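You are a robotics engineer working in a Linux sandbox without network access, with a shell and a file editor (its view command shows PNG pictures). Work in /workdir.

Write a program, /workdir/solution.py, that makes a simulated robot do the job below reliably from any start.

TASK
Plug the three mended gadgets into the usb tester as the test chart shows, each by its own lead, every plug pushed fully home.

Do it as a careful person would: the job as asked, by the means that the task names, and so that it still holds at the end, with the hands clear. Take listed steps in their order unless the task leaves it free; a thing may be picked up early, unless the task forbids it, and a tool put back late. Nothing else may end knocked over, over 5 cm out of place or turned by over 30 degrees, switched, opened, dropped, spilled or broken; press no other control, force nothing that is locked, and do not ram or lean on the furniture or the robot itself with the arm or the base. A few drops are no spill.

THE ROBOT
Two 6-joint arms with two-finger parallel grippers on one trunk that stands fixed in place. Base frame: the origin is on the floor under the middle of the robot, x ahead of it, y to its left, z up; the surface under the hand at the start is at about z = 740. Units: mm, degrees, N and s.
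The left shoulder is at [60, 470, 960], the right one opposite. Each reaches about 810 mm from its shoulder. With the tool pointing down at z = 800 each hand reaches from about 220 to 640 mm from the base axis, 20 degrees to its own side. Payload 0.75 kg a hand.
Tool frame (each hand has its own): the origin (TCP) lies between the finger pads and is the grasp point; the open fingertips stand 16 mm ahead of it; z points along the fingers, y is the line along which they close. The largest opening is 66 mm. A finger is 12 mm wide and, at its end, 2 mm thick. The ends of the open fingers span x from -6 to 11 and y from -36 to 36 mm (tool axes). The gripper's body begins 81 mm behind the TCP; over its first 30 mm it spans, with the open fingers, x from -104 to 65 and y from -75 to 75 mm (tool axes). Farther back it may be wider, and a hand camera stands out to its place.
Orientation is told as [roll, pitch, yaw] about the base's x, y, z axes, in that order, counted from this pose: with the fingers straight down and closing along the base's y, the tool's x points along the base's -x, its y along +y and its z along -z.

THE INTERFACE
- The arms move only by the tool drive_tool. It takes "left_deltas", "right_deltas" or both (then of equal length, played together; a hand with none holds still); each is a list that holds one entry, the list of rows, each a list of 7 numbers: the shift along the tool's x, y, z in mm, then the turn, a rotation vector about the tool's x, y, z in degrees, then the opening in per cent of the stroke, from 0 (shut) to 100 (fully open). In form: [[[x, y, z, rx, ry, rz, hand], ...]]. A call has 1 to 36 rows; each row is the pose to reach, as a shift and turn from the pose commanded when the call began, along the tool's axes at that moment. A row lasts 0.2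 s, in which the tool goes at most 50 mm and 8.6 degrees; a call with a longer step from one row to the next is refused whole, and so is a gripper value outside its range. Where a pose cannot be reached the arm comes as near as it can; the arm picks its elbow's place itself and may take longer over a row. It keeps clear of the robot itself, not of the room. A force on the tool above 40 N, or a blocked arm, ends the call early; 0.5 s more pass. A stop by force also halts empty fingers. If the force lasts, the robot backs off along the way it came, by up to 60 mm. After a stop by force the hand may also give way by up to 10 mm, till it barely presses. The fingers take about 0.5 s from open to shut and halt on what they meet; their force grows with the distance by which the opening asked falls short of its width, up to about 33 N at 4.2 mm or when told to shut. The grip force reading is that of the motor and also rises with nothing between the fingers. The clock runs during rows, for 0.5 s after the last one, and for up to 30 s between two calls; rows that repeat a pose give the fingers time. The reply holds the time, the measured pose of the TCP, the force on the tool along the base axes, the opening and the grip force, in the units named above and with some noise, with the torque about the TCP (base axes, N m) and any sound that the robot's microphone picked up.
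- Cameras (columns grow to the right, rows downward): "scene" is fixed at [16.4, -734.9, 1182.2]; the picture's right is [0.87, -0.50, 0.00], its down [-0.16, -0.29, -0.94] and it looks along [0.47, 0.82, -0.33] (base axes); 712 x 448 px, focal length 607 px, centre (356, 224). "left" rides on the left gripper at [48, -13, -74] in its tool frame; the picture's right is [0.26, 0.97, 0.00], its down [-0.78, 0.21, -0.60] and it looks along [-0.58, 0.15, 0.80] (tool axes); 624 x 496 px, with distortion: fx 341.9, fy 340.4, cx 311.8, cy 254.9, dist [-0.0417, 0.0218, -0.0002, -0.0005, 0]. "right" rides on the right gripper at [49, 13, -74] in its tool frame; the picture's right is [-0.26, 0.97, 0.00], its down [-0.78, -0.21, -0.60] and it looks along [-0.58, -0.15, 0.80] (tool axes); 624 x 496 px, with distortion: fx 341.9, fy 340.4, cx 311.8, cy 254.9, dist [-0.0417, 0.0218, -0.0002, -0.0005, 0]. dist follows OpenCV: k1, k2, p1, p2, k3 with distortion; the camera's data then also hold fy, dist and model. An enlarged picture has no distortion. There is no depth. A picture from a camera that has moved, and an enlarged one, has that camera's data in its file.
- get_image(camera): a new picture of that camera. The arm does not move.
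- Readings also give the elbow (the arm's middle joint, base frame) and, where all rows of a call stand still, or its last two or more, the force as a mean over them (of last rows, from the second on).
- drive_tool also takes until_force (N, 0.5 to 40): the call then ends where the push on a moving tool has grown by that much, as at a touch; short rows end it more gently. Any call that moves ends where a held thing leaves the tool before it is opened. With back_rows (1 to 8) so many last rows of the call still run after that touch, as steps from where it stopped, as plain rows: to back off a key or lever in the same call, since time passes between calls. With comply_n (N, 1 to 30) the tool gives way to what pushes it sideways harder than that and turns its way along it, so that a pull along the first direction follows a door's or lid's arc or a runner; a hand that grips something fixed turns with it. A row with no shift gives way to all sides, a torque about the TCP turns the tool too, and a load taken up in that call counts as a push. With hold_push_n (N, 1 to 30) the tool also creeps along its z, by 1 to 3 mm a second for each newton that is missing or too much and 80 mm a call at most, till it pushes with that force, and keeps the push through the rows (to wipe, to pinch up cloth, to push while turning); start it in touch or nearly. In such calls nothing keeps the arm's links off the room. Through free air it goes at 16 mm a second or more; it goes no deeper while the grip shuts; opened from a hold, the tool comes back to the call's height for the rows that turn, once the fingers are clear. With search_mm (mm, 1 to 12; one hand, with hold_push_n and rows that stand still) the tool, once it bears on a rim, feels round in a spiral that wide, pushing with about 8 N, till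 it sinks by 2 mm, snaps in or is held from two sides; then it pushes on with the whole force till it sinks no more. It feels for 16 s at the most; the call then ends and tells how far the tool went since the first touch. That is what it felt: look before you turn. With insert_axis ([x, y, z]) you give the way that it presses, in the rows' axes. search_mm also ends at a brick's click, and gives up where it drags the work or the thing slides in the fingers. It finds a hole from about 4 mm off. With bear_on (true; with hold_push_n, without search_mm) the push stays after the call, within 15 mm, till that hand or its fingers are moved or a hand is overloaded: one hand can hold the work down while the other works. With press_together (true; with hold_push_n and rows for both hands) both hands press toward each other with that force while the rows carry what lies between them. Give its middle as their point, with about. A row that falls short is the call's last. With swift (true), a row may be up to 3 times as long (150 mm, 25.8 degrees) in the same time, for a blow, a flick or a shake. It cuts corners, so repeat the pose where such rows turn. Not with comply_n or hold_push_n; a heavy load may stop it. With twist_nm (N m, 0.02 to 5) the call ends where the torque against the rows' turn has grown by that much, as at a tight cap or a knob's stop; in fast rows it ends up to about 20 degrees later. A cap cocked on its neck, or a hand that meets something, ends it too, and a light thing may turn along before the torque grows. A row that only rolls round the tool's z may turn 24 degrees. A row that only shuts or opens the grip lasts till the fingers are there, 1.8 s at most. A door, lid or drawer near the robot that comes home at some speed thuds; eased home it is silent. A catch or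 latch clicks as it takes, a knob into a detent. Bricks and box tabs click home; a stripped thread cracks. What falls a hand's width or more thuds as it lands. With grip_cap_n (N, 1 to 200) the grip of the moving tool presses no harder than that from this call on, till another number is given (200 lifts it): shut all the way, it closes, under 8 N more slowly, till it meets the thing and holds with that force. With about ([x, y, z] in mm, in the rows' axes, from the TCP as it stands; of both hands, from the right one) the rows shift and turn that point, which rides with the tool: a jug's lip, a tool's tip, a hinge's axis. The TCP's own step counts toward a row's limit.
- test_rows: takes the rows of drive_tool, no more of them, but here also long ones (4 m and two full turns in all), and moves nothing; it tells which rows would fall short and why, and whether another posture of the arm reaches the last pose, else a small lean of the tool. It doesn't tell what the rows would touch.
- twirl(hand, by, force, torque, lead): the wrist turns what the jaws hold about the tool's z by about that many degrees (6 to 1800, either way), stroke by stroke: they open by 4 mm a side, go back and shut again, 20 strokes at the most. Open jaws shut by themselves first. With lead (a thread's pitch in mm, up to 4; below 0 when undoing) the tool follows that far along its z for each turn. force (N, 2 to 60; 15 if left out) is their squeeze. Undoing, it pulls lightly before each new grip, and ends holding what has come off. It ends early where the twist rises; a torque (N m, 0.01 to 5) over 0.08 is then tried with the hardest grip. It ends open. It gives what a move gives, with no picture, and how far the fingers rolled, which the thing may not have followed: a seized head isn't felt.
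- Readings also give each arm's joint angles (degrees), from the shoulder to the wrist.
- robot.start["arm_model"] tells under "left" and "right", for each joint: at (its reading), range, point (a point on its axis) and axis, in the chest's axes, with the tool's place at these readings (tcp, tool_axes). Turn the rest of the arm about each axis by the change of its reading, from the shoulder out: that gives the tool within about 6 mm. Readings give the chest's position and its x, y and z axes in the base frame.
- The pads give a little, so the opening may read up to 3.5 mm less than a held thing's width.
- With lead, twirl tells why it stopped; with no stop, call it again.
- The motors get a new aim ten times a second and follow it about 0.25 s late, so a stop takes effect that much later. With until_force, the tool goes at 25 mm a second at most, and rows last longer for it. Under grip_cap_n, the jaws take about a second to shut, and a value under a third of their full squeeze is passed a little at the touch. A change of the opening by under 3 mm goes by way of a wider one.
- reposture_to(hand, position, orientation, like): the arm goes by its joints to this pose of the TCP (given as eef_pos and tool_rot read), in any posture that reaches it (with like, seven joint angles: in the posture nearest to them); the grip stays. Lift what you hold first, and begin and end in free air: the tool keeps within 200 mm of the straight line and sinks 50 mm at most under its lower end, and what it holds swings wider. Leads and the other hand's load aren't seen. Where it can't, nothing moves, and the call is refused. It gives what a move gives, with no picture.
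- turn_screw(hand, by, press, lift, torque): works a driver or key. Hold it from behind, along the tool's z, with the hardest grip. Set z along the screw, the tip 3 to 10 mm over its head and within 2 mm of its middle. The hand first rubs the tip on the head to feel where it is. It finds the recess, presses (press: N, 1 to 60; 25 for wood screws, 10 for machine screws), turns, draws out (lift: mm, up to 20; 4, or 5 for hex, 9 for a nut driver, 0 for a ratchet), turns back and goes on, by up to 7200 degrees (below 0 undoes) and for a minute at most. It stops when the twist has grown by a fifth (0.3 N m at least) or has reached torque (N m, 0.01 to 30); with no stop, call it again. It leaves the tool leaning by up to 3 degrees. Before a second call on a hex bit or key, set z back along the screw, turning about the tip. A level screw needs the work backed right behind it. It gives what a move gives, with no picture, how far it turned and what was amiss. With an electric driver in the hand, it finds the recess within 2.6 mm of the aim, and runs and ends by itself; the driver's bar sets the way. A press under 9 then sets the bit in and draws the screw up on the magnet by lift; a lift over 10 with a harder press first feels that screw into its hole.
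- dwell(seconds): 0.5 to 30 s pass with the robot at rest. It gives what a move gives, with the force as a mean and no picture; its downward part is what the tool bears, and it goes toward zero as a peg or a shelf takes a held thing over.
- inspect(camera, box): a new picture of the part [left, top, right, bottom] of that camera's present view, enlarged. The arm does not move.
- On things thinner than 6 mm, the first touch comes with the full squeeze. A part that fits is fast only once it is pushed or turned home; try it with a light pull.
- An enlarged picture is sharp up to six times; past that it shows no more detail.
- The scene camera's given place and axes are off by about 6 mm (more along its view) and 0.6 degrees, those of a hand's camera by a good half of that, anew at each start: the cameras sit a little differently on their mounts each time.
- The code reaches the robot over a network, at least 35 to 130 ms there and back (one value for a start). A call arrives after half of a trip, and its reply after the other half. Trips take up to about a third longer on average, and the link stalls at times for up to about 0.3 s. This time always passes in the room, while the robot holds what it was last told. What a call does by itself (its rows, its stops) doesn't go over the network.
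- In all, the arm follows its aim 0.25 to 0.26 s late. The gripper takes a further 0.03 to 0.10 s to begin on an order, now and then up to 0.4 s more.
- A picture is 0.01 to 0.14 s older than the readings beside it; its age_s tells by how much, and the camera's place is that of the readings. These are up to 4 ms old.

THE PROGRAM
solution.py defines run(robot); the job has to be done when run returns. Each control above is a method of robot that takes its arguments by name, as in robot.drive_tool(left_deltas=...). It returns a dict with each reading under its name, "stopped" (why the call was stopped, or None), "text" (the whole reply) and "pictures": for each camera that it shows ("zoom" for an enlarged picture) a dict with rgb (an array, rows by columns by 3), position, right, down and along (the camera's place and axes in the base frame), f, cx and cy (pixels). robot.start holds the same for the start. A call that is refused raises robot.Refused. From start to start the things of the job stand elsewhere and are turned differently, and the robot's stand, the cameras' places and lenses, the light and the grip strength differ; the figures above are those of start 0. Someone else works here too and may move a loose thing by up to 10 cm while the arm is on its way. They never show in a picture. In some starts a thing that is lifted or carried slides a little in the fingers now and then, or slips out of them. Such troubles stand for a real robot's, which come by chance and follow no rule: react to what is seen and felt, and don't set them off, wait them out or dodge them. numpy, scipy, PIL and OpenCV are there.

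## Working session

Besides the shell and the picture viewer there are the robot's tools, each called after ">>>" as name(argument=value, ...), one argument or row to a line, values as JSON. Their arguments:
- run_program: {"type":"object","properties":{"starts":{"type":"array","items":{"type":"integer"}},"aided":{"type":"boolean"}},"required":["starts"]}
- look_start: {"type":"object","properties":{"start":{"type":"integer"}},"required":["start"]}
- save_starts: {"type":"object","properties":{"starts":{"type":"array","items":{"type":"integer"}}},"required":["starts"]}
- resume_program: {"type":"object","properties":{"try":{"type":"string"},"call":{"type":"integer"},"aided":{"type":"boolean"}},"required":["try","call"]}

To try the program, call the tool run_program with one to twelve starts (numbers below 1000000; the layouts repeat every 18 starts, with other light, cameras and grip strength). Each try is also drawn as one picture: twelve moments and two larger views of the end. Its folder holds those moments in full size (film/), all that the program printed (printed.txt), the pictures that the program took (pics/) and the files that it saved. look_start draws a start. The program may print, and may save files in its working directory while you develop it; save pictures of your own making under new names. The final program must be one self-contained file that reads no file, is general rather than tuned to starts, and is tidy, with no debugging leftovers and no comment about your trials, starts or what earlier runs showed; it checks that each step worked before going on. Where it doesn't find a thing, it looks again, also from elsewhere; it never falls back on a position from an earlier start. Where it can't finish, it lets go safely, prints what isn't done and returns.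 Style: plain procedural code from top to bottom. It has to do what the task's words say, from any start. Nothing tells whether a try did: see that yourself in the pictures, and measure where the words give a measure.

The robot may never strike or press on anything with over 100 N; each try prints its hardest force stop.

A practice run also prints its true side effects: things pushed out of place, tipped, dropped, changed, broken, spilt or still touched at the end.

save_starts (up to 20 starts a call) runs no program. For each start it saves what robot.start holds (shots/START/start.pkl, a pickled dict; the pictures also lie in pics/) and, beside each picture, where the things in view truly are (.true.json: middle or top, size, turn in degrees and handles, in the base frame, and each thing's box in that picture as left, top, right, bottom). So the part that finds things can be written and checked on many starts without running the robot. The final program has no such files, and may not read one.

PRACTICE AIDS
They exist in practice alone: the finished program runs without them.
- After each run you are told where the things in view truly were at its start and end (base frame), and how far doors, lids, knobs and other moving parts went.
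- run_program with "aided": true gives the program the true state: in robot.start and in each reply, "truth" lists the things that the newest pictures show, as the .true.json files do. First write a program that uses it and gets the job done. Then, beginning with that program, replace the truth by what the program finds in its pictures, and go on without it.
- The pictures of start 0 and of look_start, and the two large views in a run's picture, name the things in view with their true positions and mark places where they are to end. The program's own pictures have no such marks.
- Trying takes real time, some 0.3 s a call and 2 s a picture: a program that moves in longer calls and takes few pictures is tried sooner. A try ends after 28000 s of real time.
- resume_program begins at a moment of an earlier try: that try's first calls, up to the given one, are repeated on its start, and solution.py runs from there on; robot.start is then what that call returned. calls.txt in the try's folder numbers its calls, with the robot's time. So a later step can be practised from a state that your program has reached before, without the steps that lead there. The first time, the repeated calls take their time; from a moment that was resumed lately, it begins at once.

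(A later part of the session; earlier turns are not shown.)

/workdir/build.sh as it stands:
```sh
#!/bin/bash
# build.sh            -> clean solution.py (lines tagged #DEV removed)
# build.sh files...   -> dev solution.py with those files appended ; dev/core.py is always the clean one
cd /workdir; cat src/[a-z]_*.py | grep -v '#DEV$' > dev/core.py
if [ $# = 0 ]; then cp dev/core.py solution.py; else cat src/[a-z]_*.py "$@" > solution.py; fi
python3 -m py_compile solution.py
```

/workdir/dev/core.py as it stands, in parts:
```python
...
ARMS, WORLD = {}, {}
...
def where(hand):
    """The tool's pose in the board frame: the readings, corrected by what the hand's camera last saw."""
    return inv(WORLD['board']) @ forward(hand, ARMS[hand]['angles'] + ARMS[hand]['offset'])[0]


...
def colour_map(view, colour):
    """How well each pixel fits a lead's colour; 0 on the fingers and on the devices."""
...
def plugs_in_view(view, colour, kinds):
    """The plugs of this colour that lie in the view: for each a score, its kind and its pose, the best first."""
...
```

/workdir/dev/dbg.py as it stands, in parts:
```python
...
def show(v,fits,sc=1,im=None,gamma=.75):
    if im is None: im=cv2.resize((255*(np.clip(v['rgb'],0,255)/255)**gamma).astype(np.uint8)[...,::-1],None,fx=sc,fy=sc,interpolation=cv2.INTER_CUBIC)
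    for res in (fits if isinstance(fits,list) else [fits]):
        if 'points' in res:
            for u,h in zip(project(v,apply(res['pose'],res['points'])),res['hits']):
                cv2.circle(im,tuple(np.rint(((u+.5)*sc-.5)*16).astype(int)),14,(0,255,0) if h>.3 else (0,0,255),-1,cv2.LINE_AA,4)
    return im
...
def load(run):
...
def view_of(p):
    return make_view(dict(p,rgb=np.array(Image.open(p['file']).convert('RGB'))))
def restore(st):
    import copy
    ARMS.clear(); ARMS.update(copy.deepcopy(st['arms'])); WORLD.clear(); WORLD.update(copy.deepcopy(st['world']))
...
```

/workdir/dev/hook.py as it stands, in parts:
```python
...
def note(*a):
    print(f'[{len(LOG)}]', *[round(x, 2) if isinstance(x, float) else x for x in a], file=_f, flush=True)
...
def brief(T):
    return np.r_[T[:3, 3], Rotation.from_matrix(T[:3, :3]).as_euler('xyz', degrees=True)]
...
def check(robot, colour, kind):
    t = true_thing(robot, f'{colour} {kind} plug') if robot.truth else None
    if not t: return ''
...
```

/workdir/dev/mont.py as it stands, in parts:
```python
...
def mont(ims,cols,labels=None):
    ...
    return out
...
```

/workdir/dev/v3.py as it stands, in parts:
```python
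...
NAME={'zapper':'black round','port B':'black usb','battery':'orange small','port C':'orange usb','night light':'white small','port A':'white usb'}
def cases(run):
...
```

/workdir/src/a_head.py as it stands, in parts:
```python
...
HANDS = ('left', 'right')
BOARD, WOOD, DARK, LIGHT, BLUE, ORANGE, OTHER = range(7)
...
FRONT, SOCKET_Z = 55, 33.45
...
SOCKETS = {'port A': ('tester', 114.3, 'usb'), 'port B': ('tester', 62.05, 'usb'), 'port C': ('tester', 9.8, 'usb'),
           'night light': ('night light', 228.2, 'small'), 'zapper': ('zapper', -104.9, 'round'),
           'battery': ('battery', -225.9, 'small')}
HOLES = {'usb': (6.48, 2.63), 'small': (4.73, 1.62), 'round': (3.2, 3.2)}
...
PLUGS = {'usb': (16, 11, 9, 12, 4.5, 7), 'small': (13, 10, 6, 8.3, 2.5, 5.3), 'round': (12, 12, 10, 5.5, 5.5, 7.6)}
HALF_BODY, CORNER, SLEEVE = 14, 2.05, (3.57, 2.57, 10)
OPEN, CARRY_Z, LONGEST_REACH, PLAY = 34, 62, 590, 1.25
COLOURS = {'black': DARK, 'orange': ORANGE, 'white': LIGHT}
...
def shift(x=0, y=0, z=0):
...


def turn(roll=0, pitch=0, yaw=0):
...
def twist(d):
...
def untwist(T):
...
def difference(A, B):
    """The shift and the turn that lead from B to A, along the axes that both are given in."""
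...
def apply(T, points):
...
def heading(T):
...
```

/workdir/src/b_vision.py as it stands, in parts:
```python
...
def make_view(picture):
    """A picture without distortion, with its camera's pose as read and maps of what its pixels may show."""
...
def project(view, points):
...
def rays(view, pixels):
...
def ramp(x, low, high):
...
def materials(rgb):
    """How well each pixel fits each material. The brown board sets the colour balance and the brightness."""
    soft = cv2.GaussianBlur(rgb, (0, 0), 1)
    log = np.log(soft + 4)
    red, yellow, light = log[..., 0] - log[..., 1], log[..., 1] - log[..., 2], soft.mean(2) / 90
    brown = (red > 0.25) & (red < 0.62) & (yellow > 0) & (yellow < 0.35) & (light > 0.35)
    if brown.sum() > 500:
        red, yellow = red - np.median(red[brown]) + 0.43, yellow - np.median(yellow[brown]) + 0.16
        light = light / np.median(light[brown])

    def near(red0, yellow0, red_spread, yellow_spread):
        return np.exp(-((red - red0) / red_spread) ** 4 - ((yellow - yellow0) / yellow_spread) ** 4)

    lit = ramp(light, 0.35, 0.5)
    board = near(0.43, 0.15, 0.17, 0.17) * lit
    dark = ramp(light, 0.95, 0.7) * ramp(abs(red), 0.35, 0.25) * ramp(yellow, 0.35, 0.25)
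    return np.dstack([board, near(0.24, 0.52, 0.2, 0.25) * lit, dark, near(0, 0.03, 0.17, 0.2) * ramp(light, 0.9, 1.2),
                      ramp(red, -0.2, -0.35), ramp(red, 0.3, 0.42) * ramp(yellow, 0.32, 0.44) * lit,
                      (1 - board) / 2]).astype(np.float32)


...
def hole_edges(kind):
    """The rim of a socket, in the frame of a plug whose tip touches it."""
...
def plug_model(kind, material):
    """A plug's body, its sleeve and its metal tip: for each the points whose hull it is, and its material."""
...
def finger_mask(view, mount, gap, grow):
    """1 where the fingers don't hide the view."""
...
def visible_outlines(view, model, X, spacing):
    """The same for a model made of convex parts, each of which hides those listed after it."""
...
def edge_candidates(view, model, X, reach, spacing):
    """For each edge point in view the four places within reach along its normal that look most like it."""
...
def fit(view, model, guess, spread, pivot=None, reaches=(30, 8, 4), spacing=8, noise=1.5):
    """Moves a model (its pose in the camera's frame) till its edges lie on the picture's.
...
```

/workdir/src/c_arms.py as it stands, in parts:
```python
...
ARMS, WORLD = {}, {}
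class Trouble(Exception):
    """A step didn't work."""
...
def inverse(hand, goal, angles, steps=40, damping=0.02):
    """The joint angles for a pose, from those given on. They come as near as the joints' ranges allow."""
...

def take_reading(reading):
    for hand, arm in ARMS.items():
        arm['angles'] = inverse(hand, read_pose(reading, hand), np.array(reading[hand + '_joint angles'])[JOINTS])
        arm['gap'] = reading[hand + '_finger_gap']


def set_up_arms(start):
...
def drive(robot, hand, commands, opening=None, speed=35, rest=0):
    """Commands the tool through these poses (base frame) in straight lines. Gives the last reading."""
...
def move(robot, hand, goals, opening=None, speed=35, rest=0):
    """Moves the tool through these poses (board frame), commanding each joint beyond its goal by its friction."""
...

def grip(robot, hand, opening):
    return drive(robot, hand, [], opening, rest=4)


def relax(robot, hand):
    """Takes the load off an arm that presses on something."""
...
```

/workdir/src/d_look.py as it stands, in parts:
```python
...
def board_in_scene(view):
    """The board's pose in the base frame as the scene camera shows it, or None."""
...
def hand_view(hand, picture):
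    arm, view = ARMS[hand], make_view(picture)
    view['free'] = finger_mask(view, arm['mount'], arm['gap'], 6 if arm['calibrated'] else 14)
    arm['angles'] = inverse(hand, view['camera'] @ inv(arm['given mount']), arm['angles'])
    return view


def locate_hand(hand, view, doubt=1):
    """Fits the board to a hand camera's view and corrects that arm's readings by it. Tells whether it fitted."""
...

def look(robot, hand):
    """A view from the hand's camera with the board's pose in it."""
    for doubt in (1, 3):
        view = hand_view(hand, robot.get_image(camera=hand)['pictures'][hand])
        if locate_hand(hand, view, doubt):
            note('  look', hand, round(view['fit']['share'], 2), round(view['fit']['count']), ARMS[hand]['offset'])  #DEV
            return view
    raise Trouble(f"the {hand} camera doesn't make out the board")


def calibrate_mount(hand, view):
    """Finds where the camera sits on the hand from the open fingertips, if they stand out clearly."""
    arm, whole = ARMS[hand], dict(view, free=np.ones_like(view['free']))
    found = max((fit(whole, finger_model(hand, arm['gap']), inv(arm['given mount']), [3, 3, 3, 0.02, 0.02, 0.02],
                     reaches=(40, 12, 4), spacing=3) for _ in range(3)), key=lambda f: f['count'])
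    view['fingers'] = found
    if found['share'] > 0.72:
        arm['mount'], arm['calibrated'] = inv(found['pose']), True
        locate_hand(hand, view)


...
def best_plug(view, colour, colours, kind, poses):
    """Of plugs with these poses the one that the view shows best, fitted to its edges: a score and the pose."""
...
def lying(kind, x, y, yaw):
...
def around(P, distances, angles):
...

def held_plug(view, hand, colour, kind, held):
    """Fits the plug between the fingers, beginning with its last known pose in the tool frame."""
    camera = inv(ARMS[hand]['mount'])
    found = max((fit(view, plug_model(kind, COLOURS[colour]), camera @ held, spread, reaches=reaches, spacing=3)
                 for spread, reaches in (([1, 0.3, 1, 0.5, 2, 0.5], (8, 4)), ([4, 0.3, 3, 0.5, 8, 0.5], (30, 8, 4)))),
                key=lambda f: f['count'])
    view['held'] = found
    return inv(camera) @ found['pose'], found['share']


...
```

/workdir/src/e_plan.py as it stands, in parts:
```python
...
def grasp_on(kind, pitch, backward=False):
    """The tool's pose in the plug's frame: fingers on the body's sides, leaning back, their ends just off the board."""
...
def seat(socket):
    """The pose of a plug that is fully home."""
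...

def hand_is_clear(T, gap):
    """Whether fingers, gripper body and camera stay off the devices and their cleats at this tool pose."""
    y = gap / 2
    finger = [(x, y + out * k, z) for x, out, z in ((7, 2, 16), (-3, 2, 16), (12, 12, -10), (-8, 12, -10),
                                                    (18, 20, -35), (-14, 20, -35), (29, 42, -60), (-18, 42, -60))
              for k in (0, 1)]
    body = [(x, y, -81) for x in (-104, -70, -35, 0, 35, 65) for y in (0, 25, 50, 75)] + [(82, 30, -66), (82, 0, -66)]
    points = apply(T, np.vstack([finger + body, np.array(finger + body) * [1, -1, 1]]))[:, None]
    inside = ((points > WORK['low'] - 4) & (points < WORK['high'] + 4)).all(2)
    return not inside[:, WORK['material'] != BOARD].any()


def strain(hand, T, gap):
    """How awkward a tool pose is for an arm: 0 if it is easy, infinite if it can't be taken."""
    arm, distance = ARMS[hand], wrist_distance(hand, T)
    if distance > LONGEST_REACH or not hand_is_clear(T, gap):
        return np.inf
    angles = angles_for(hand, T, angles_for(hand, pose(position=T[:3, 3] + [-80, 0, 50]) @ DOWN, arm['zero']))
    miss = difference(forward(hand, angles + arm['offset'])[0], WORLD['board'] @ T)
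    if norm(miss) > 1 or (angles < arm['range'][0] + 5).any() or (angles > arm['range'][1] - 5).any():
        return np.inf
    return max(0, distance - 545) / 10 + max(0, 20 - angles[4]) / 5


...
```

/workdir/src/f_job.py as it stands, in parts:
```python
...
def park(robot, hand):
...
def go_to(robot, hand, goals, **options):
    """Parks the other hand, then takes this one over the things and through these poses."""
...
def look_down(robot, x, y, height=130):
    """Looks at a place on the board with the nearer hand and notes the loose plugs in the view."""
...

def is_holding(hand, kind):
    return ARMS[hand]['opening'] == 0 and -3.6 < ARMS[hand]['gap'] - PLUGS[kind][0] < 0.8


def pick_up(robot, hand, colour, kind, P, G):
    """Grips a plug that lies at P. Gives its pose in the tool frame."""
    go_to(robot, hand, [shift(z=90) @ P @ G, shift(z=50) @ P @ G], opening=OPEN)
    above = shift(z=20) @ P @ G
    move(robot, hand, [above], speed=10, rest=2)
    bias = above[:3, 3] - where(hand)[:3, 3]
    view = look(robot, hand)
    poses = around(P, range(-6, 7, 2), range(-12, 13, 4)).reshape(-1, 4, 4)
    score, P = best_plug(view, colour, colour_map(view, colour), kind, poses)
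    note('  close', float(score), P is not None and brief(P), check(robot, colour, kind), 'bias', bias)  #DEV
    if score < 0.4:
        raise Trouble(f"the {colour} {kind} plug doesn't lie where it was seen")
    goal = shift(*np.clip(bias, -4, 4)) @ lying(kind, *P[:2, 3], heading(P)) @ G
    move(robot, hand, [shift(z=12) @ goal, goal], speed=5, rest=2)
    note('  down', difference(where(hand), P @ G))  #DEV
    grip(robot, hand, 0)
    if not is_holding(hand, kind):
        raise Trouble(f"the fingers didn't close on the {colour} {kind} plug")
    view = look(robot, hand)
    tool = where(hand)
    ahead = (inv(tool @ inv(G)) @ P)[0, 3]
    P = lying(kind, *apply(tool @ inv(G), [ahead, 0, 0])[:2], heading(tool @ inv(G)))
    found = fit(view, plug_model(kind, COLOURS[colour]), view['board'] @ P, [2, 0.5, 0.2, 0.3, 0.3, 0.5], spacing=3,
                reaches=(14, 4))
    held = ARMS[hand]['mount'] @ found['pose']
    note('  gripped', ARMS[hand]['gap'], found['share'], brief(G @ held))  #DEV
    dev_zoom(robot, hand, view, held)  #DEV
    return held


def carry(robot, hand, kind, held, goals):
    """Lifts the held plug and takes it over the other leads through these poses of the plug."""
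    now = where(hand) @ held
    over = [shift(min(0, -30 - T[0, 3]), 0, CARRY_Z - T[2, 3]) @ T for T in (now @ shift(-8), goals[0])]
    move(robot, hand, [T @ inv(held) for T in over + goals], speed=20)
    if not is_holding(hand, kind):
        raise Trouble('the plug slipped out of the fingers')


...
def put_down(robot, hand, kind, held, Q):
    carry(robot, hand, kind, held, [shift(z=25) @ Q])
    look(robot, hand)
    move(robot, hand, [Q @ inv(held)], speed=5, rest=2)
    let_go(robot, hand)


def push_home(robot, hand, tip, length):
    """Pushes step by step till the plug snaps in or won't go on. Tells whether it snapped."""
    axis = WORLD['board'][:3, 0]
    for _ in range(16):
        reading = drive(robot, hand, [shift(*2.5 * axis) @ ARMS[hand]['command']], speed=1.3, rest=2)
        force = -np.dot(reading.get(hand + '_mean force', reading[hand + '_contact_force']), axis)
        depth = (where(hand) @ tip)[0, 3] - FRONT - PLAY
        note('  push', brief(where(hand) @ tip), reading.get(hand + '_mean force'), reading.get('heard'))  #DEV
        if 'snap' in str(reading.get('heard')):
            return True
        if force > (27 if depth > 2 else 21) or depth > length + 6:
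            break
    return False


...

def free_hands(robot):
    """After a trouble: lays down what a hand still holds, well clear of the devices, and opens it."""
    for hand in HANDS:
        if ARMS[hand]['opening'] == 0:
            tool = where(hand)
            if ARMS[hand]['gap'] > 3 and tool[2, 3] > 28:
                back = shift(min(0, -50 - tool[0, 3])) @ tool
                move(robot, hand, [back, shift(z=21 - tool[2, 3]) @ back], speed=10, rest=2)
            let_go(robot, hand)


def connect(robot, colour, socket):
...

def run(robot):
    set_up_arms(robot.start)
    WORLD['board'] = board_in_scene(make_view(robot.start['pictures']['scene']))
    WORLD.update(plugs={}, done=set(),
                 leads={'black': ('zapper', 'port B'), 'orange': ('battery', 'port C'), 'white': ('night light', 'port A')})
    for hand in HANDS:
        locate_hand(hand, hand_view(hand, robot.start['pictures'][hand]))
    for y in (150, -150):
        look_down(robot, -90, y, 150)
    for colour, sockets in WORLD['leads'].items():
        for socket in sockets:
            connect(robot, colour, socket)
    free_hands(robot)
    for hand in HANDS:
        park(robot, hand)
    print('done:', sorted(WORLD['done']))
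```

View /workdir/v/a.png

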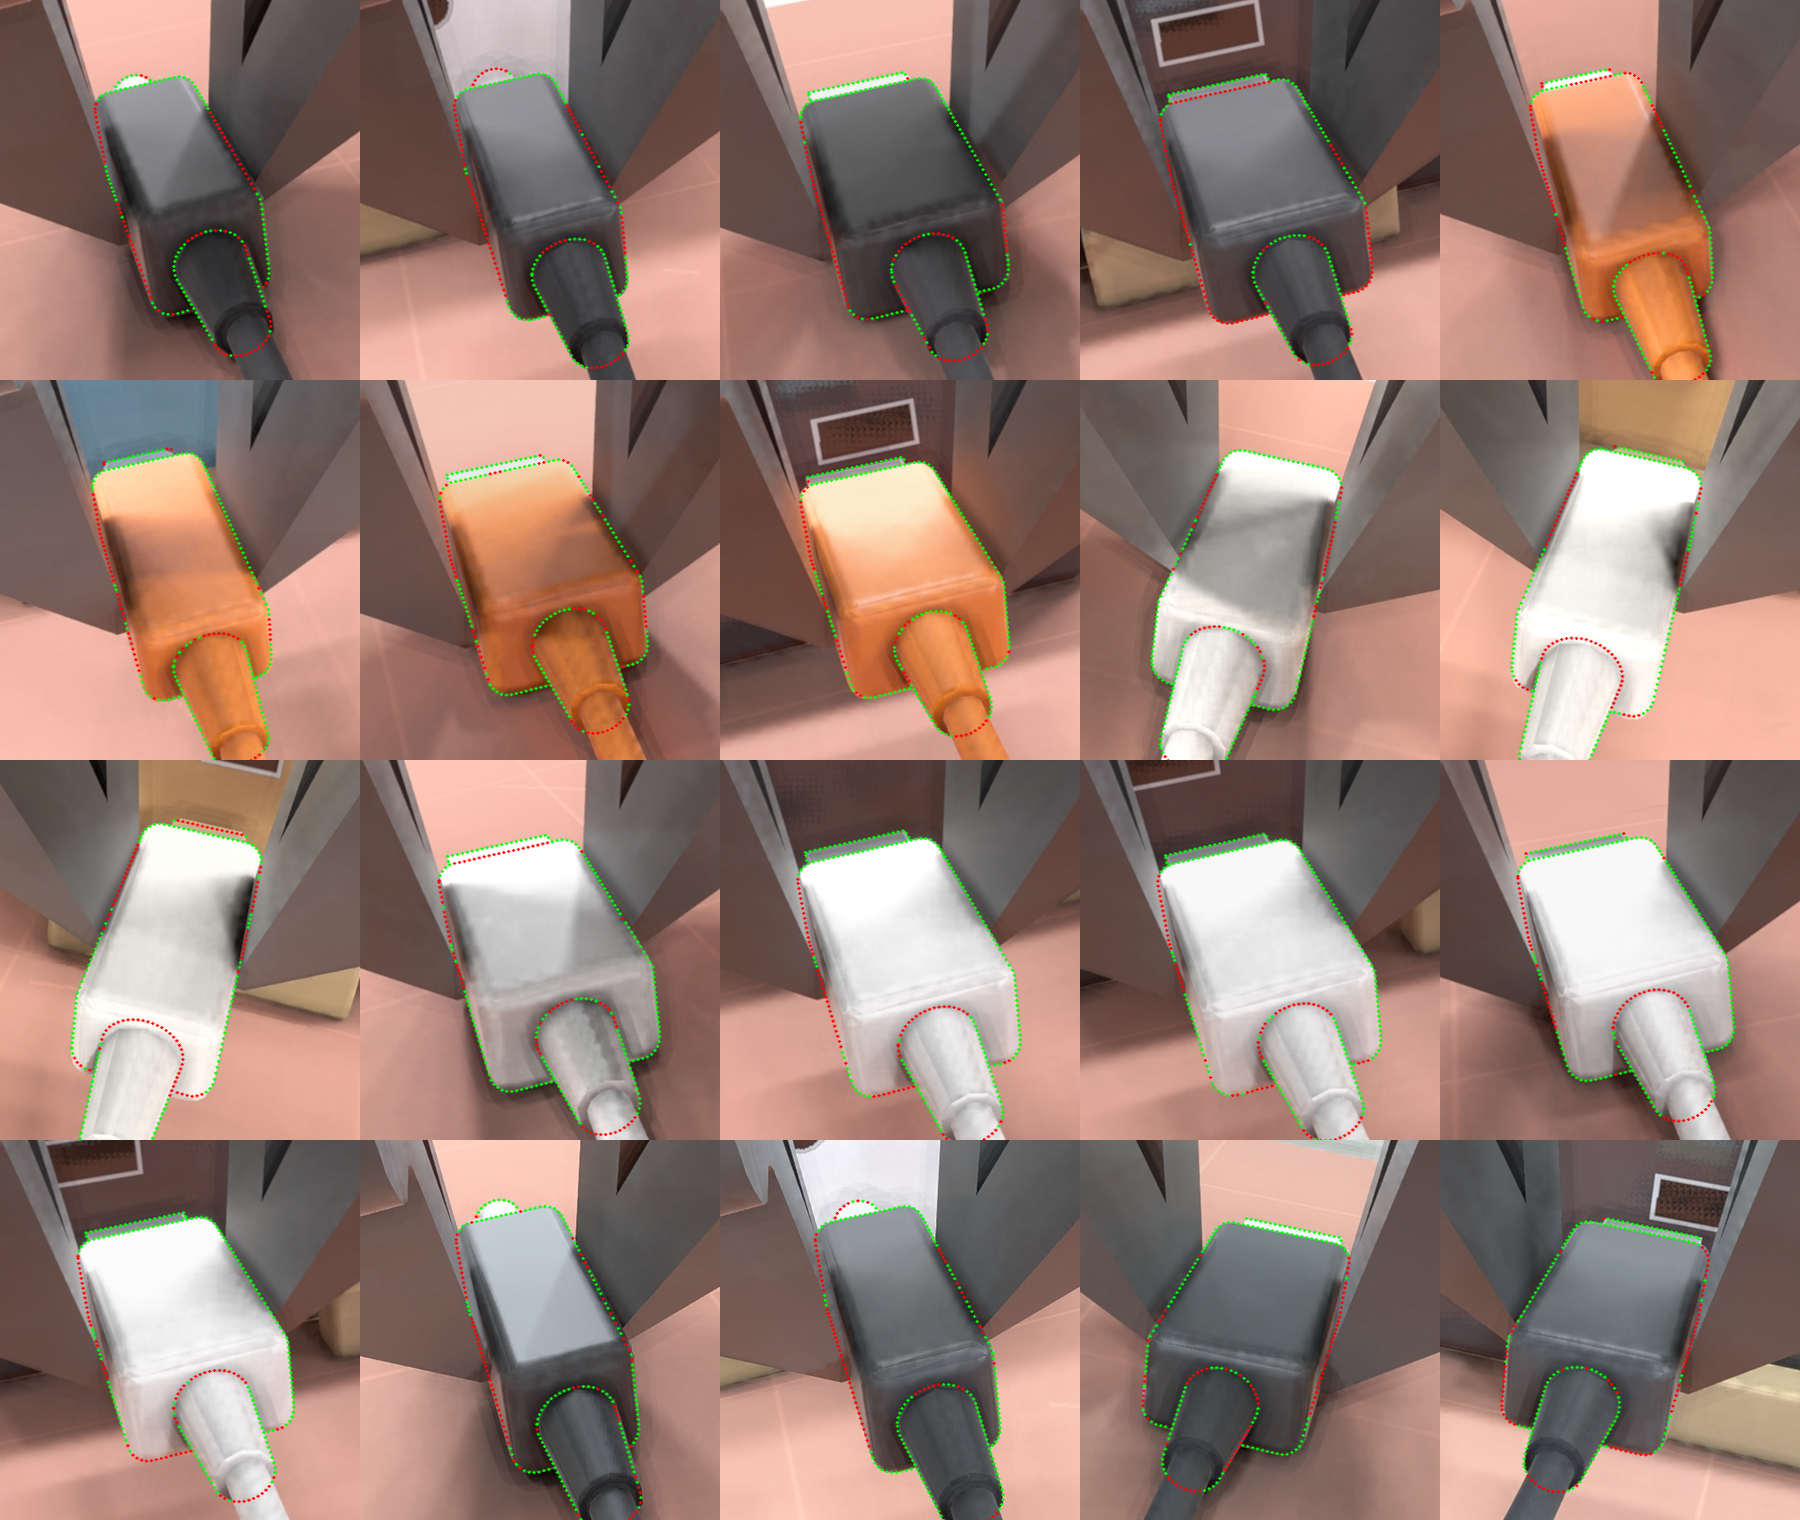

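```bash
cd /workdir && cat > dev/v5.py <<'E'
from dbg import *
def view_at(log,n):
    name,kw,r,s=log[n-1]; hand=kw['camera']; restore(log[n][3])
    v=view_of(r['pictures'][hand]); v['free']=finger_mask(v,ARMS[hand]['mount'],ARMS[hand]['gap'],6); v['board']=inv(where(hand)@ARMS[hand]['mount'])
    return v,hand
if __name__=='__main__':
  ims=[]
  for a in sys.argv[2:]:
    run,n=a.split(':'); st,log=load(run); v,hand=view_at(log,int(n)); c=sys.argv[1]
    im=show(v,[]); cm=cv2.cvtColor((colour_map(v,c)*255).astype(np.uint8),cv2.COLOR_GRAY2BGR)
    for s,k,P in plugs_in_view(v,c,['usb','round' if c=='black' else 'small']):
        print(a,k,round(s,2),P[:2,3],round(heading(P)))
        for u in visible_outlines(v,plug_model(k,0),v['board']@P,3)[1]: cv2.circle(cm,tuple(np.rint(u).astype(int)),0,(0,255,0) if s>.62 else (0,0,255))
    ims+=[im[::-1,::-1],cm[::-1,::-1]]
  cv2.imwrite('v/a.png',mont(ims,2))
E
python3 dev/v5.py black 008_start1:6 008_start4:8 008_start4:5
```

```text
008_start1:6 round 0.72 [ -35.96 -186.88] -89
008_start4:8 usb 0.75 [-36.15 206.6 ] 89
008_start4:5 round 0.59 [ -36.07 -187.16] -90
```

View /workdir/v/a.png

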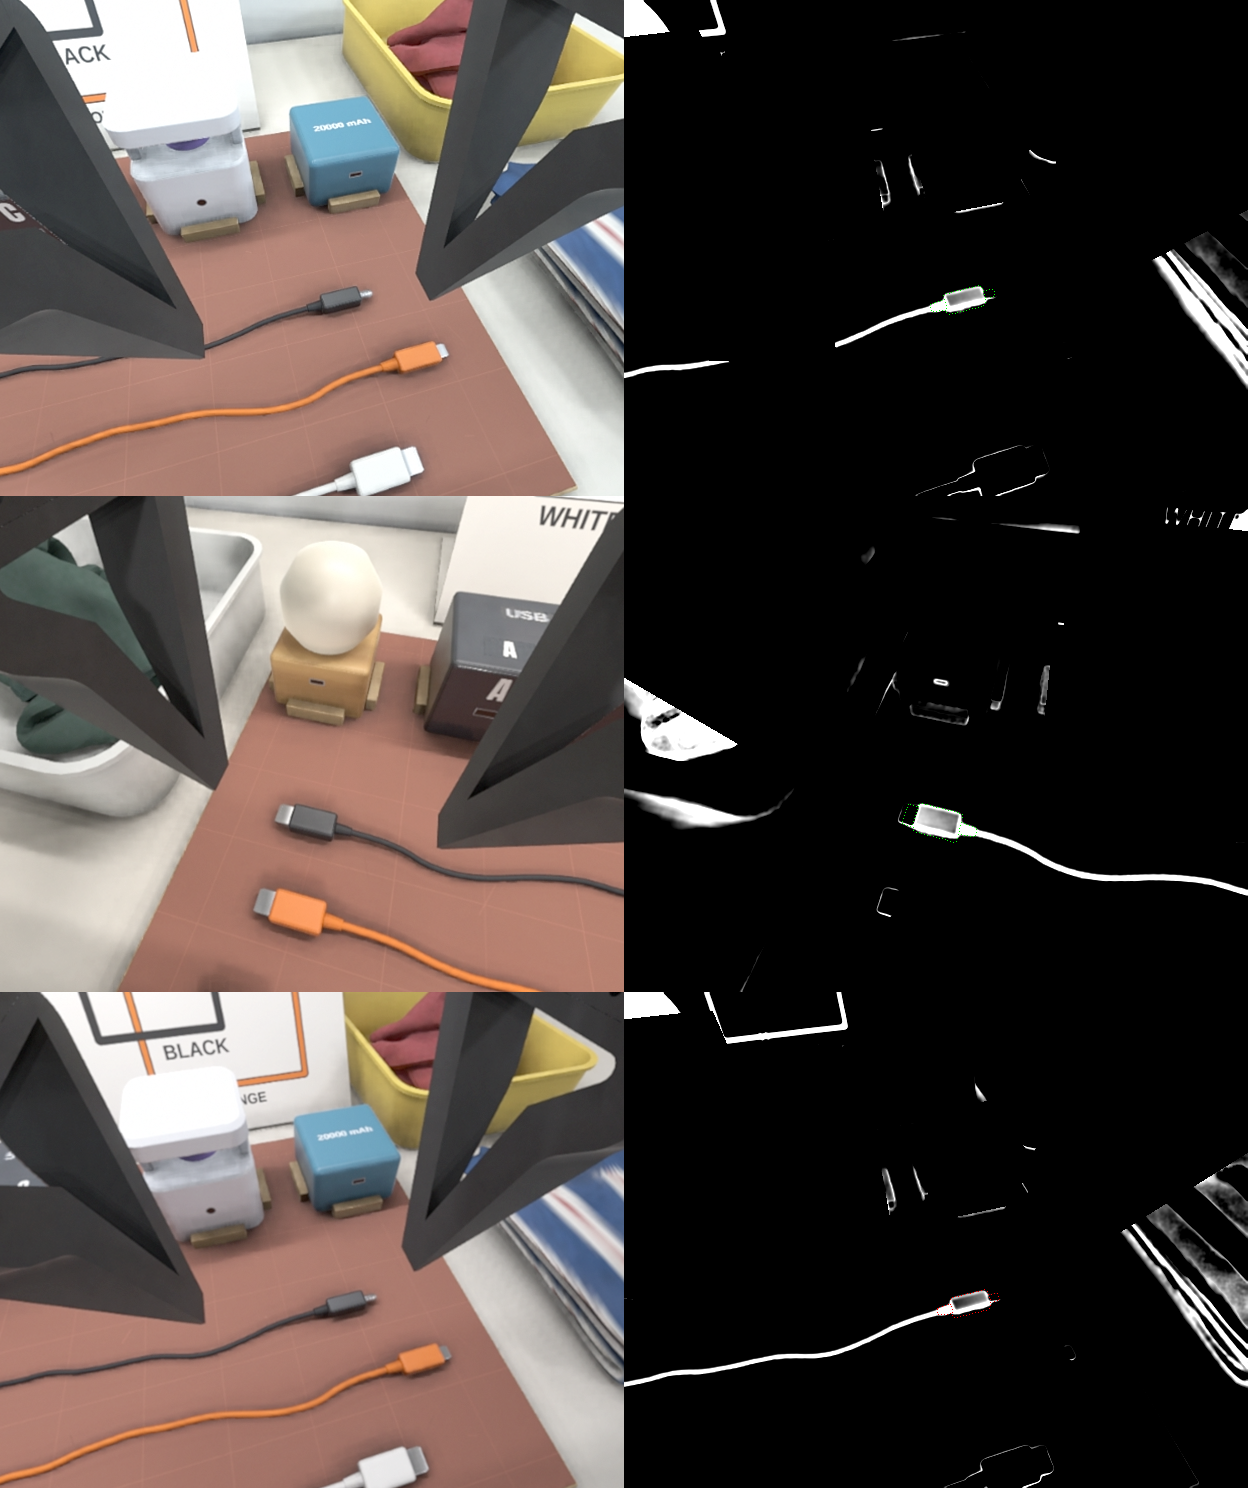

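```bash
cd /workdir
python3 - <<'E'
s=open('src/b_vision.py').read()
s=s.replace("dark = ramp(light, 0.95, 0.7)","dark = ramp(light, 1.2, 0.85)")
open('src/b_vision.py','w').write(s)

s=open('src/c_arms.py').read()
s=s.replace("""        take_reading(reading)
        arm['command'] =""","""        take_reading(reading)
        WORLD['sounds'] += str(reading.get('heard', ''))
        arm['command'] =""")
s=s.replace('''def grip(robot''','''def approach(robot, hand, goal, run_up, bias, speed):
    """Moves to a pose from run_up away, aiming off by a bias. Coming the same way, the joints stick the same way."""
    aim = goal.copy()
    aim[:3, :3], aim[:3, 3] = twist(bias)[:3, :3] @ goal[:3, :3], goal[:3, 3] + bias[:3]
    return move(robot, hand, [shift(*run_up) @ aim, aim], speed=speed, rest=3)


def grip(robot''')
open('src/c_arms.py','w').write(s)

s=open('src/d_look.py').read()
a=s.index('def look(robot'); b=s.index('def calibrate_mount')
s=s[:a]+'''def find_board(robot, picture=None):
    """Finds the board with the scene camera. Tells whether it lies elsewhere than known so far."""
    found = board_in_scene(make_view(picture or robot.get_image(camera='scene')['pictures']['scene']))
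    if found is None or 'board' in WORLD and norm(difference(found, WORLD['board']) * [1, 1, 1, 5, 5, 5]) < 20:
        return False
    WORLD['board'] = found
    return True


def look(robot, hand):
    """A view from the hand's camera with the board's pose in it."""
    for doubt in (1, 3, 1):
        view = hand_view(hand, robot.get_image(camera=hand)['pictures'][hand])
        if locate_hand(hand, view, doubt):
            note('  look', hand, round(view['fit']['share'], 2), round(view['fit']['count']), ARMS[hand]['offset'])  #DEV
            return view
        note('  LOOK FAILED', hand, view['fit']['share'])  #DEV
        if doubt > 1 and not find_board(robot):
            break
    raise Trouble(f"the {hand} camera doesn't make out the board")


def look_closely(robot, hand, view, points):
    """An enlarged view of the part of a hand camera's view round these points (board frame)."""
    arm, size = ARMS[hand], np.array(view['free'].shape[::-1])
    pixels = project(view, apply(view['board'], points))
    half = size / 2 * np.clip(((np.ptp(pixels, axis=0) + 40) / size).max(), 1 / 3, 1)
    middle = np.clip((pixels.min(0) + pixels.max(0)) / 2, half, size - half)
    box = np.r_[middle - half, middle + half].astype(int).tolist()
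    close = make_view(robot.inspect(camera=hand, box=box)['pictures']['zoom'])
    before = where(hand)
    arm['angles'] = inverse(hand, close['camera'] @ inv(arm['given mount']), arm['angles'])
    close['board'] = inv(where(hand) @ inv(before) @ inv(view['board']))
    return close


'''+s[b:]
s=s.replace("""        arm['mount'], arm['calibrated'] = inv(found['pose']), True
        locate_hand""","""        arm['mount'], arm['calibrated'] = inv(found['pose']), True
        view['free'] = finger_mask(view, arm['mount'], arm['gap'], 8)
        locate_hand""").replace("6 if arm['calibrated'] else 14","8 if arm['calibrated'] else 25")
a=s.index('def held_plug')
s=s[:a]+'''def held_plug(view, close, hand, colour, kind, held):
    """The pose of the plug between the fingers in the tool frame, from its last known one; None if it isn't there."""
    camera, wide = inv(ARMS[hand]['mount']), [4, 0.8, 4, 0.5, 8, 0.7]
    whole, model = dict(view, free=np.ones_like(view['free'])), plug_model(kind, OTHER)
    rough = fit(whole, plug_model(kind, COLOURS[colour]), camera @ held, wide, reaches=(40, 12, 4), spacing=3)['pose']
    tries = [(camera @ held, [1.5, 0.6, 1.5, 0.5, 3, 0.7], 30), (camera @ held, wide, 70), (rough, [2, 0.6, 2, 0.5, 4, 0.7], 40)]
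    found = max((fit(close, model, X, spread, reaches=(reach, 14, 5), spacing=5) for X, spread, reach in tries),
                key=lambda f: f['count'])
    close['held'] = found
    return inv(camera) @ found['pose'] if found['share'] > 0.17 else None


def socket_in_view(close, socket):
    """The pose of a socket's mouth (board frame). Its device has some play between the cleats."""
    mouth, hole = seat(socket) @ shift(HALF_BODY), {'edges': hole_edges(SOCKETS[socket][2])}
    found = max((fit(close, hole, close['board'] @ mouth, [1.2, 1.2, 0.2, 0.1, 0.1, 0.1], reaches=(reach, 12, 4), spacing=3)
                 for reach in (20, 40)), key=lambda f: f['count'])
    close['hole'] = found
    seen = inv(close['board']) @ found['pose']
    return shift(*seen[:3, 3]) if found['share'] > 0.45 else mouth
'''
open('src/d_look.py','w').write(s)

s=open('src/e_plan.py').read()
s=s.replace("def hand_is_clear(T, gap):","def hand_is_clear(T, gap, room):").replace("WORK['low'] - 4","WORK['low'] - room").replace("WORK['high'] + 4","WORK['high'] + room")
s=s.replace("def strain(hand, T, gap):","def strain(hand, T, gap, room=4):").replace("if distance > LONGEST_REACH or not hand_is_clear(T, gap):","if distance > LONGEST_REACH + 8 - 2 * room or not hand_is_clear(T, gap, room):")
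s=s.replace("(angles < arm['range'][0] + 5).any() or (angles > arm['range'][1] - 5).any()","(angles < arm['range'][0] + room).any() or (angles > arm['range'][1] - room).any()")
open('src/e_plan.py','w').write(s)

s=open('src/f_job.py').read()
a=s.index('def is_holding'); b=s.index('def carry')
s=s[:a]+'''def is_holding(hand, kind):
    return ARMS[hand]['opening'] == 0 and -2.8 < ARMS[hand]['gap'] - PLUGS[kind][0] < 0.8


def see_held(robot, hand, colour, kind, held, also=()):
    """Looks closely at the held plug and at further points. Gives the plug's pose in the tool frame and the view."""
    if not is_holding(hand, kind):
        raise Trouble(f"the {colour} {kind} plug isn't between the fingers")
    view = look(robot, hand)
    close = look_closely(robot, hand, view, [*apply(where(hand) @ held, [(-25, 0, -3), (23, 0, 3)]), *also])
    seen = held_plug(view, close, hand, colour, kind, held)
    note('  held', ARMS[hand]['gap'], round(close['held']['share'], 2), 'slip', brief(inv(held @ inv(inv(ARMS[hand]['mount'])) @ inv(ARMS[hand]['mount'])) @ ARMS[hand]['mount'] @ close['held']['pose']))  #DEV
    if seen is None:
        raise Trouble(f"the {colour} {kind} plug doesn't sit right in the fingers")
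    return seen, close


def pick_up(robot, hand, colour, kind, P, G):
    """Grips a plug that lies at P. Gives its pose in the tool frame."""
    go_to(robot, hand, [shift(z=90) @ P @ G, shift(z=50) @ P @ G], opening=OPEN)
    move(robot, hand, [shift(z=22) @ P @ G], speed=10, rest=2)
    bias = 0.5 * difference(shift(z=22) @ P @ G, where(hand))
    view = look(robot, hand)
    poses = around(P, range(-6, 7, 2), range(-12, 13, 4)).reshape(-1, 4, 4)
    score, P = best_plug(view, colour, colour_map(view, colour), kind, poses)
    note('  close', float(score), P is not None and brief(P), check(robot, colour, kind), 'bias', bias)  #DEV
    if score < 0.4:
        raise Trouble(f"the {colour} {kind} plug doesn't lie where it was seen")
    goal = lying(kind, *P[:2, 3], heading(P)) @ G
    for _ in range(4):
        approach(robot, hand, goal, (0, 0, 14), bias, 5)
        miss = difference(where(hand), goal)
        note('  down', miss, apply(inv(P), where(hand)[:3, 3]) - G[:3, 3])  #DEV
        if abs(miss[2]) < 1.2 and norm(miss[:2]) < 2.2:
            break
        bias = np.clip(bias - 0.8 * miss, -9, 9)
    grip(robot, hand, 0)
    held = inv(G) @ shift((G @ inv(where(hand)) @ P)[0, 3], 0, -miss[2])
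    held = see_held(robot, hand, colour, kind, held)[0]
    note('  gripped', brief(G @ held))  #DEV
    return held


'''+s[b:]
s=s.replace("""    if not is_holding(hand, kind):
        raise Trouble('the plug slipped out of the fingers')


def let_go""","""    if not is_holding(hand, kind):
        raise Trouble('the plug slipped out of the fingers')
    look(robot, hand)


def let_go""").replace("""[shift(z=25) @ Q])
    look(robot, hand)
""","""[shift(z=25) @ Q])
""")
a=s.index('def push_home'); b=s.index('def free_hands')
s=s[:a]+'''def push_force(reading, hand):
    return -np.dot(reading.get(hand + '_mean force', reading[hand + '_contact_force']), WORLD['board'][:3, 0])


def push_home(robot, hand, tip, length, friction):
    """Pushes step by step till the plug snaps in, slides off or won't go on. Tells whether it snapped."""
    begin, WORLD['sounds'] = (where(hand) @ tip)[:3, 3], ''
    for _ in range(16):
        reading = drive(robot, hand, [shift(*2.5 * WORLD['board'][:3, 0]) @ ARMS[hand]['command']], speed=1.3, rest=2)
        at = (where(hand) @ tip)[:3, 3]
        depth, aside = at[0] - FRONT - PLAY, norm(at[1:] - begin[1:])
        note('  push', at, round(push_force(reading, hand) - friction, 1), reading.get('heard'))  #DEV
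        if 'snap' in WORLD['sounds']:
            return True
        if push_force(reading, hand) - friction > np.clip(9 + 3 * depth, 9, 20) or depth > length + 6 \\
                or aside > 3 + max(depth, 0):
            return False
    return False


def plug_in(robot, hand, colour, socket, held):
    """Aims the held plug at its socket by the hand's camera, feels for the mouth and pushes the plug home."""
    kind = SOCKETS[socket][2]
    length = PLUGS[kind][2]
    mouth, to_tip, bias = seat(socket) @ shift(HALF_BODY), shift(HALF_BODY + length), np.zeros(6)
    carry(robot, hand, kind, held, [seat(socket) @ shift(-length - 34)])
    for aside in ((0, 0), (0, 0), (0, 0.8), (0, -0.8), (0, 0)):
        for _ in range(3):
            before = shift(-15) @ mouth @ inv(held @ to_tip)
            approach(robot, hand, before, (-15, 0, 0), bias, 3)
            miss = difference(where(hand), before)
            bias -= miss
            if norm(miss[1:3]) < 2:
                break
        held, close = see_held(robot, hand, colour, kind, held, apply(mouth, [(0, 0, 4)]))
        mouth, tip = socket_in_view(close, socket), held @ to_tip
        note('  standoff', socket, 'mouth', mouth[:3, 3] - seat(socket)[:3, 3] - [14, 0, 0], round(close['hole']['share'], 2), 'bias', bias, 'tip', brief(inv(mouth) @ where(hand) @ tip))  #DEV
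        if np.isinf(strain(hand, seat(socket) @ inv(held), PLUGS[kind][0], room=0.5)):
            raise Trouble(f'the {colour} {kind} plug has slid too far in the fingers')
        aim = shift(0, *aside) @ mouth
        for _ in range(5):
            reading = approach(robot, hand, shift(3) @ aim @ inv(tip), (-16, 0, 0), bias, 3)
            by_reading = difference(where(hand) @ tip, aim)  #DEV
            look(robot, hand)
            miss = difference(where(hand) @ tip, aim)
            note('  poke', miss, by_reading[:3], round(push_force(reading, hand), 1))  #DEV
            if miss[0] > 3.5 or abs(miss[1:3]).max() < 0.8:
                break
            bias[1:] -= 0.8 * miss[1:]
        snapped = push_home(robot, hand, tip, length, push_force(reading, hand))
        relax(robot, hand)
        if snapped:
            return let_go(robot, hand)
    raise Trouble(f"the {colour} {kind} plug doesn't go into its socket")


'''+s[b:]
a=s.index('def run(')
s=s[:a]+'''def run(robot):
    set_up_arms(robot.start)
    WORLD.update(plugs={}, done=set(), sounds='',
                 leads={'black': ('zapper', 'port B'), 'orange': ('battery', 'port C'), 'white': ('night light', 'port A')})
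    find_board(robot, robot.start['pictures']['scene'])
    for hand in HANDS:
        locate_hand(hand, hand_view(hand, robot.start['pictures'][hand]))
    for y in (150, -150):
        look_down(robot, -90, y, 150)
    for colour, sockets in WORLD['leads'].items():
        for socket in sockets:
            connect(robot, colour, socket)
    free_hands(robot)
    for y in (170, 0, -170):  #DEV
        look_down(robot, -20, y, 130)  #DEV
    for hand in HANDS:
        park(robot, hand)
    print('done:', len(WORLD['done']))
'''
s=s.replace("brief(inv(held @ inv(inv(ARMS[hand]['mount'])) @ inv(ARMS[hand]['mount'])) @ ARMS[hand]['mount'] @ close['held']['pose'])","brief(inv(held) @ ARMS[hand]['mount'] @ close['held']['pose'])")
open('src/f_job.py','w').write(s)
E
./build.sh dev/hook.py
cat > dev/v6.py <<'E'
from v3 import *
ims=[]
for run in sys.argv[1:]:
    for run,n,what,sock,hand,p,rel,pz,pm in cases(run):
        colour,kind=NAME[sock].split(); c=view_of(pz); v=view_of(pm); G=grasp_on(kind,p); t=time.time()
        ARMS[hand]['angles']=inverse(hand,c['camera']@inv(ARMS[hand]['given mount']),ARMS[hand]['angles']); c['board']=inv(where(hand)@ARMS[hand]['mount'])
        h=held_plug(v,c,hand,colour,kind,inv(G)@shift(3,0,3)@turn(pitch=-6))
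        o=[untwist(G@h).round(1) if h is not None else None,round(rel,1),round(c['held']['share'],2)]
        if what=='standoff':
            m=socket_in_view(c,sock); o+=[m[:3,3]-seat(sock)[:3,3]-[14,0,0],round(c['hole']['share'],2)]; ims.append(show(c,[c['hole']])[250:,130:490][::-1,::-1])
        print(n,what,sock,*o,round(time.time()-t,1))
cv2.imwrite('v/a.png',mont(ims,5))
E
python3 dev/v6.py 008_start4 008_start1
```

```text
24 gripped zapper [ 1.6 -0.7 -1.9 -0.5 -1.8  0.8] -0.4 0.27 0.5
28 standoff zapper [ 2.1 -1.1 -2.4  0.2 -5.8 -0.5] -3.4 0.28 [ 0.06 -0.02 -0.  ] 0.48 0.5
50 gripped port B [ 2.7 -1.1 -1.2 -0.4 -2.9 -0.7] -1.1 0.31 0.6
54 standoff port B [-0.6 -0.5  0.7 -0.1 -1.1 -0.2] -0.9 0.3 [-0.72 -0.32  0.25] 0.89 0.5
75 gripped battery [ 0.5 -0.3 -0.3  0.2  0.2  0. ] 0.5 0.3 0.5
79 standoff battery [ 1.5 -0.6 -1.2 -0.2 -0.6 -0.4] 0.9 0.32 [-0.64 -0.02  0.01] 0.98 0.5
102 gripped port C [ 1.5 -0.4  0.8  0.4 -1.2  0.5] -1.6 0.29 0.5
106 standoff port C [ 1.5 -0.5  0.5  0.4 -1.3  0.7] -0.5 0.35 [-0.54  0.83  0.22] 0.93 0.6
135 gripped night light [-3.7  0.1  0.5 -0.2 -0.8  0.2] -1.1 0.36 0.5
139 standoff night light [-3.3  0.2 -0.4 -0.1 -4.9  0.2] -4.0 0.33 [-0.59  0.29 -0.04] 0.87 0.6
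155 standoff night light [-3.5  0.1 -0.3 -0.1 -7.6  0.4] -6.7 0.34 [-0.28 -0.8   0.04] 0.98 0.6
178 gripped port A [-4.7 -0.3  0.3  0.1  0.8 -0.1] 0.8 0.32 0.8
182 standoff port A [-4.4 -0.4 -0.1  0.  -1.8  0.3] -2.0 0.32 [ 0.18 -0.94  0.02] 0.63 0.9
202 standoff port A [-4.9 -0.3  0.2  0.1 -0.2  0.4] -0.5 0.32 [-0.34  0.36  0.23] 0.81 0.6
335 gripped port A [-2.8 -0.2  1.1  0.6  0.5  0.2] 0.2 0.33 0.5
339 standoff port A [-2.4 -0.3  0.8  0.5 -0.1  0.3] -0.0 0.33 [0.29 0.25 0.21] 0.75 0.6
14 gripped zapper [ 1.3 -0.2 -3.  -0.2 -1.3 -0.8] 0.3 0.29 0.5
18 standoff zapper [ 0.2 -0.1 -2.2  0.4 -0.2 -0.5] -0.0 0.32 [ 0.02 -0.06 -0.01] 0.77 0.6
41 gripped port B [ 1.7  0.7 -0.9 -0.3 -1.  -0.2] -0.0 0.31 0.8
45 standoff port B [ 0.2  0.5 -0.  -0.2 -0.4  0.7] -0.2 0.31 [-0.48  0.11  0.11] 0.65 1.0
70 gripped battery [ 2.8 -1.  -1.9 -0.1 -0.  -1. ] -0.6 0.2 0.7
74 standoff battery [-0.3 -0.1 -0.4  0.1 -1.1  0.2] -1.0 0.3 [-0.44 -0.07  0.06] 0.99 0.9
93 gripped port C [-0.6  0.6  0.4  0.3 -1.2 -0.5] -0.3 0.28 0.7
97 standoff port C [-1.9  0.2  1.1  0.1 -0.2 -0.5] -0.4 0.35 [0. 0. 0.] 0.45 0.8
118 gripped night light [-1.2  0.3  1.6 -0.1 -0.1  0.2] -0.2 0.37 0.4
122 standoff night light [-1.5  0.2  1.9 -0.   0.3  0.3] 0.2 0.33 [0. 0. 0.] 0.13 0.5
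142 gripped port A [-4.4  0.2 -3.1  0.2 -0.1  0. ] -0.4 0.33 0.5
146 standoff port A [-4.7  0.2 -3.1  0.3  0.1 -0.5] -0.1 0.34 [-0.23 -1.02  0.09] 0.61 0.8
```

View /workdir/v/a.png

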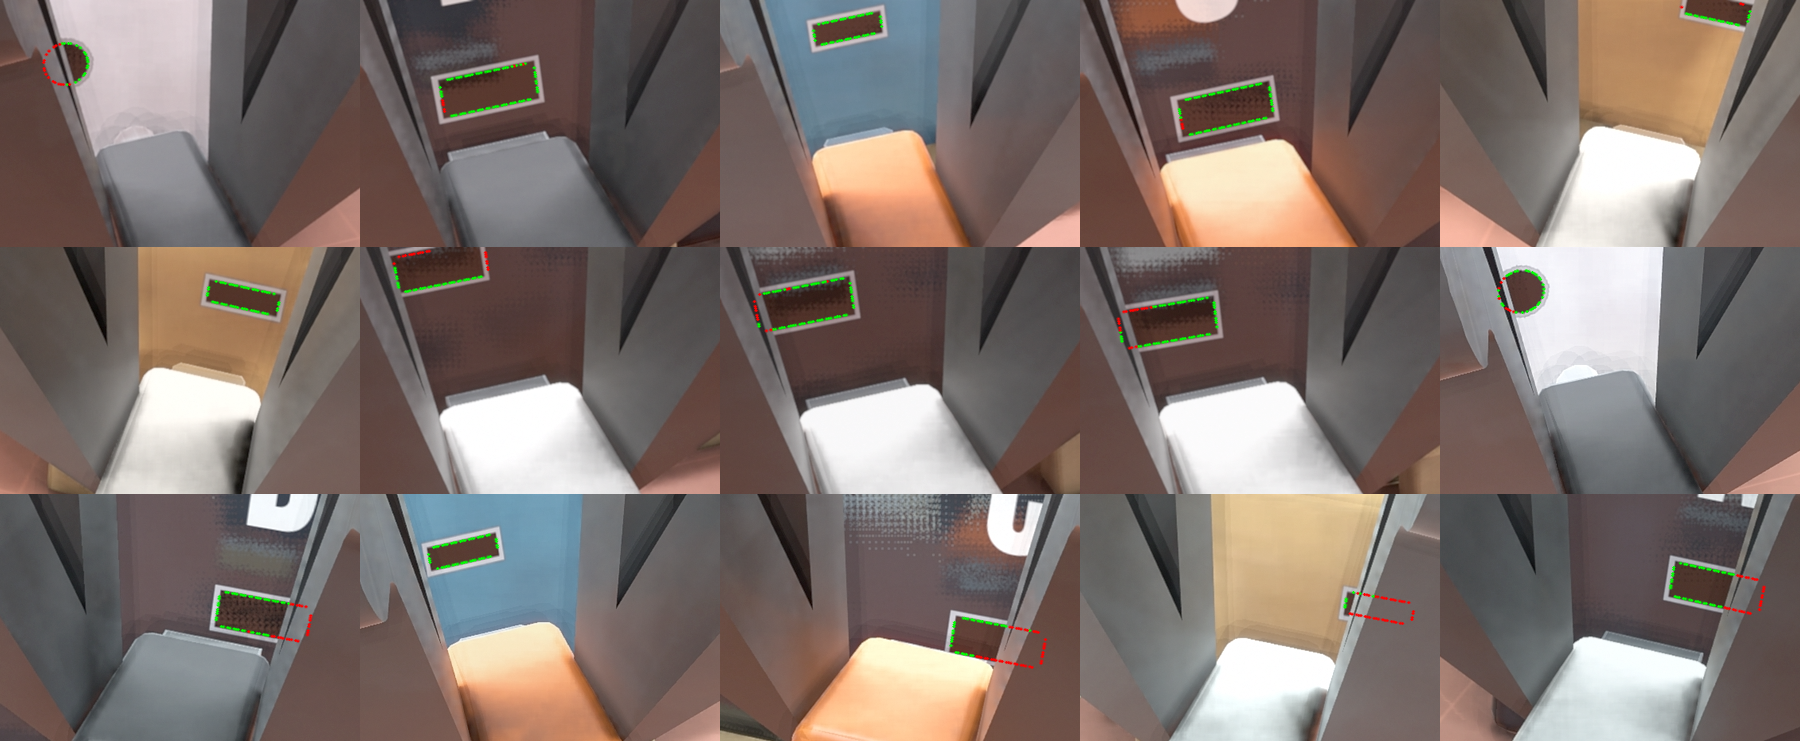

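```bash
cd /workdir && cat > dev/v7.py <<'E'
from v3 import *
R={}
for run in sys.argv[1:]:
    for run,n,what,sock,hand,p,rel,pz,pm in cases(run):
        if what!='standoff': continue
        c=view_of(pz); kind=SOCKETS[sock][2]
        ARMS[hand]['angles']=inverse(hand,c['camera']@inv(ARMS[hand]['given mount']),ARMS[hand]['angles']); c['board']=inv(where(hand)@ARMS[hand]['mount'])
        socket_in_view(c,sock); f=c['hole']
        if f['share']<.74: continue
        pts,px,nn,off,w=edge_candidates(c,{'edges':hole_edges(kind)},f['pose'],5,2)
        q=px+nn*off[:,:1]; cam=inv(f['pose']); d=rays(c,q)@cam[:3,:3].T; P=cam[:3,3]-d*cam[0,3]/d[:,:1]; ok=w[:,0]>.5
        if kind=='round': print(sock,np.median(norm(P[ok,1:],axis=1))); continue
        hw,hh=HOLES[kind]; m=lambda k,j: np.median(P[ok&k,j])
        l,r,t,b=m(pts[:,1]>hw-.01,1),m(pts[:,1]<.01-hw,1),m(pts[:,2]>hh-.01,2),m(pts[:,2]<.01-hh,2)
        print(sock,np.array([(l-r)/2,(t-b)/2]),inv(c['board'])[:3,:3].dot(f['pose'][:3,3])+inv(c['board'])[:3,3]+[0,(l+r)/2,(t+b)/2])
E
python3 dev/v7.py 008_start4 008_start1 2>&1 | grep -v -i warn
```

```text
port B [6.6  2.78] [54.28 61.79 33.72]
battery [4.75 1.69] [  54.36 -225.92   33.46]
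port C [6.57 2.78] [54.46 10.66 33.68]
night light [4.44 1.71] [ 54.41 228.2   33.49]
night light [4.76 1.71] [ 54.72 227.4   33.5 ]
port A [6.66 2.78] [ 54.66 114.81  33.69]
port A [6.55 2.78] [ 55.29 114.62  33.68]
zapper 3.2035811493132296
battery [4.78 1.74] [  54.56 -225.97   33.51]
```

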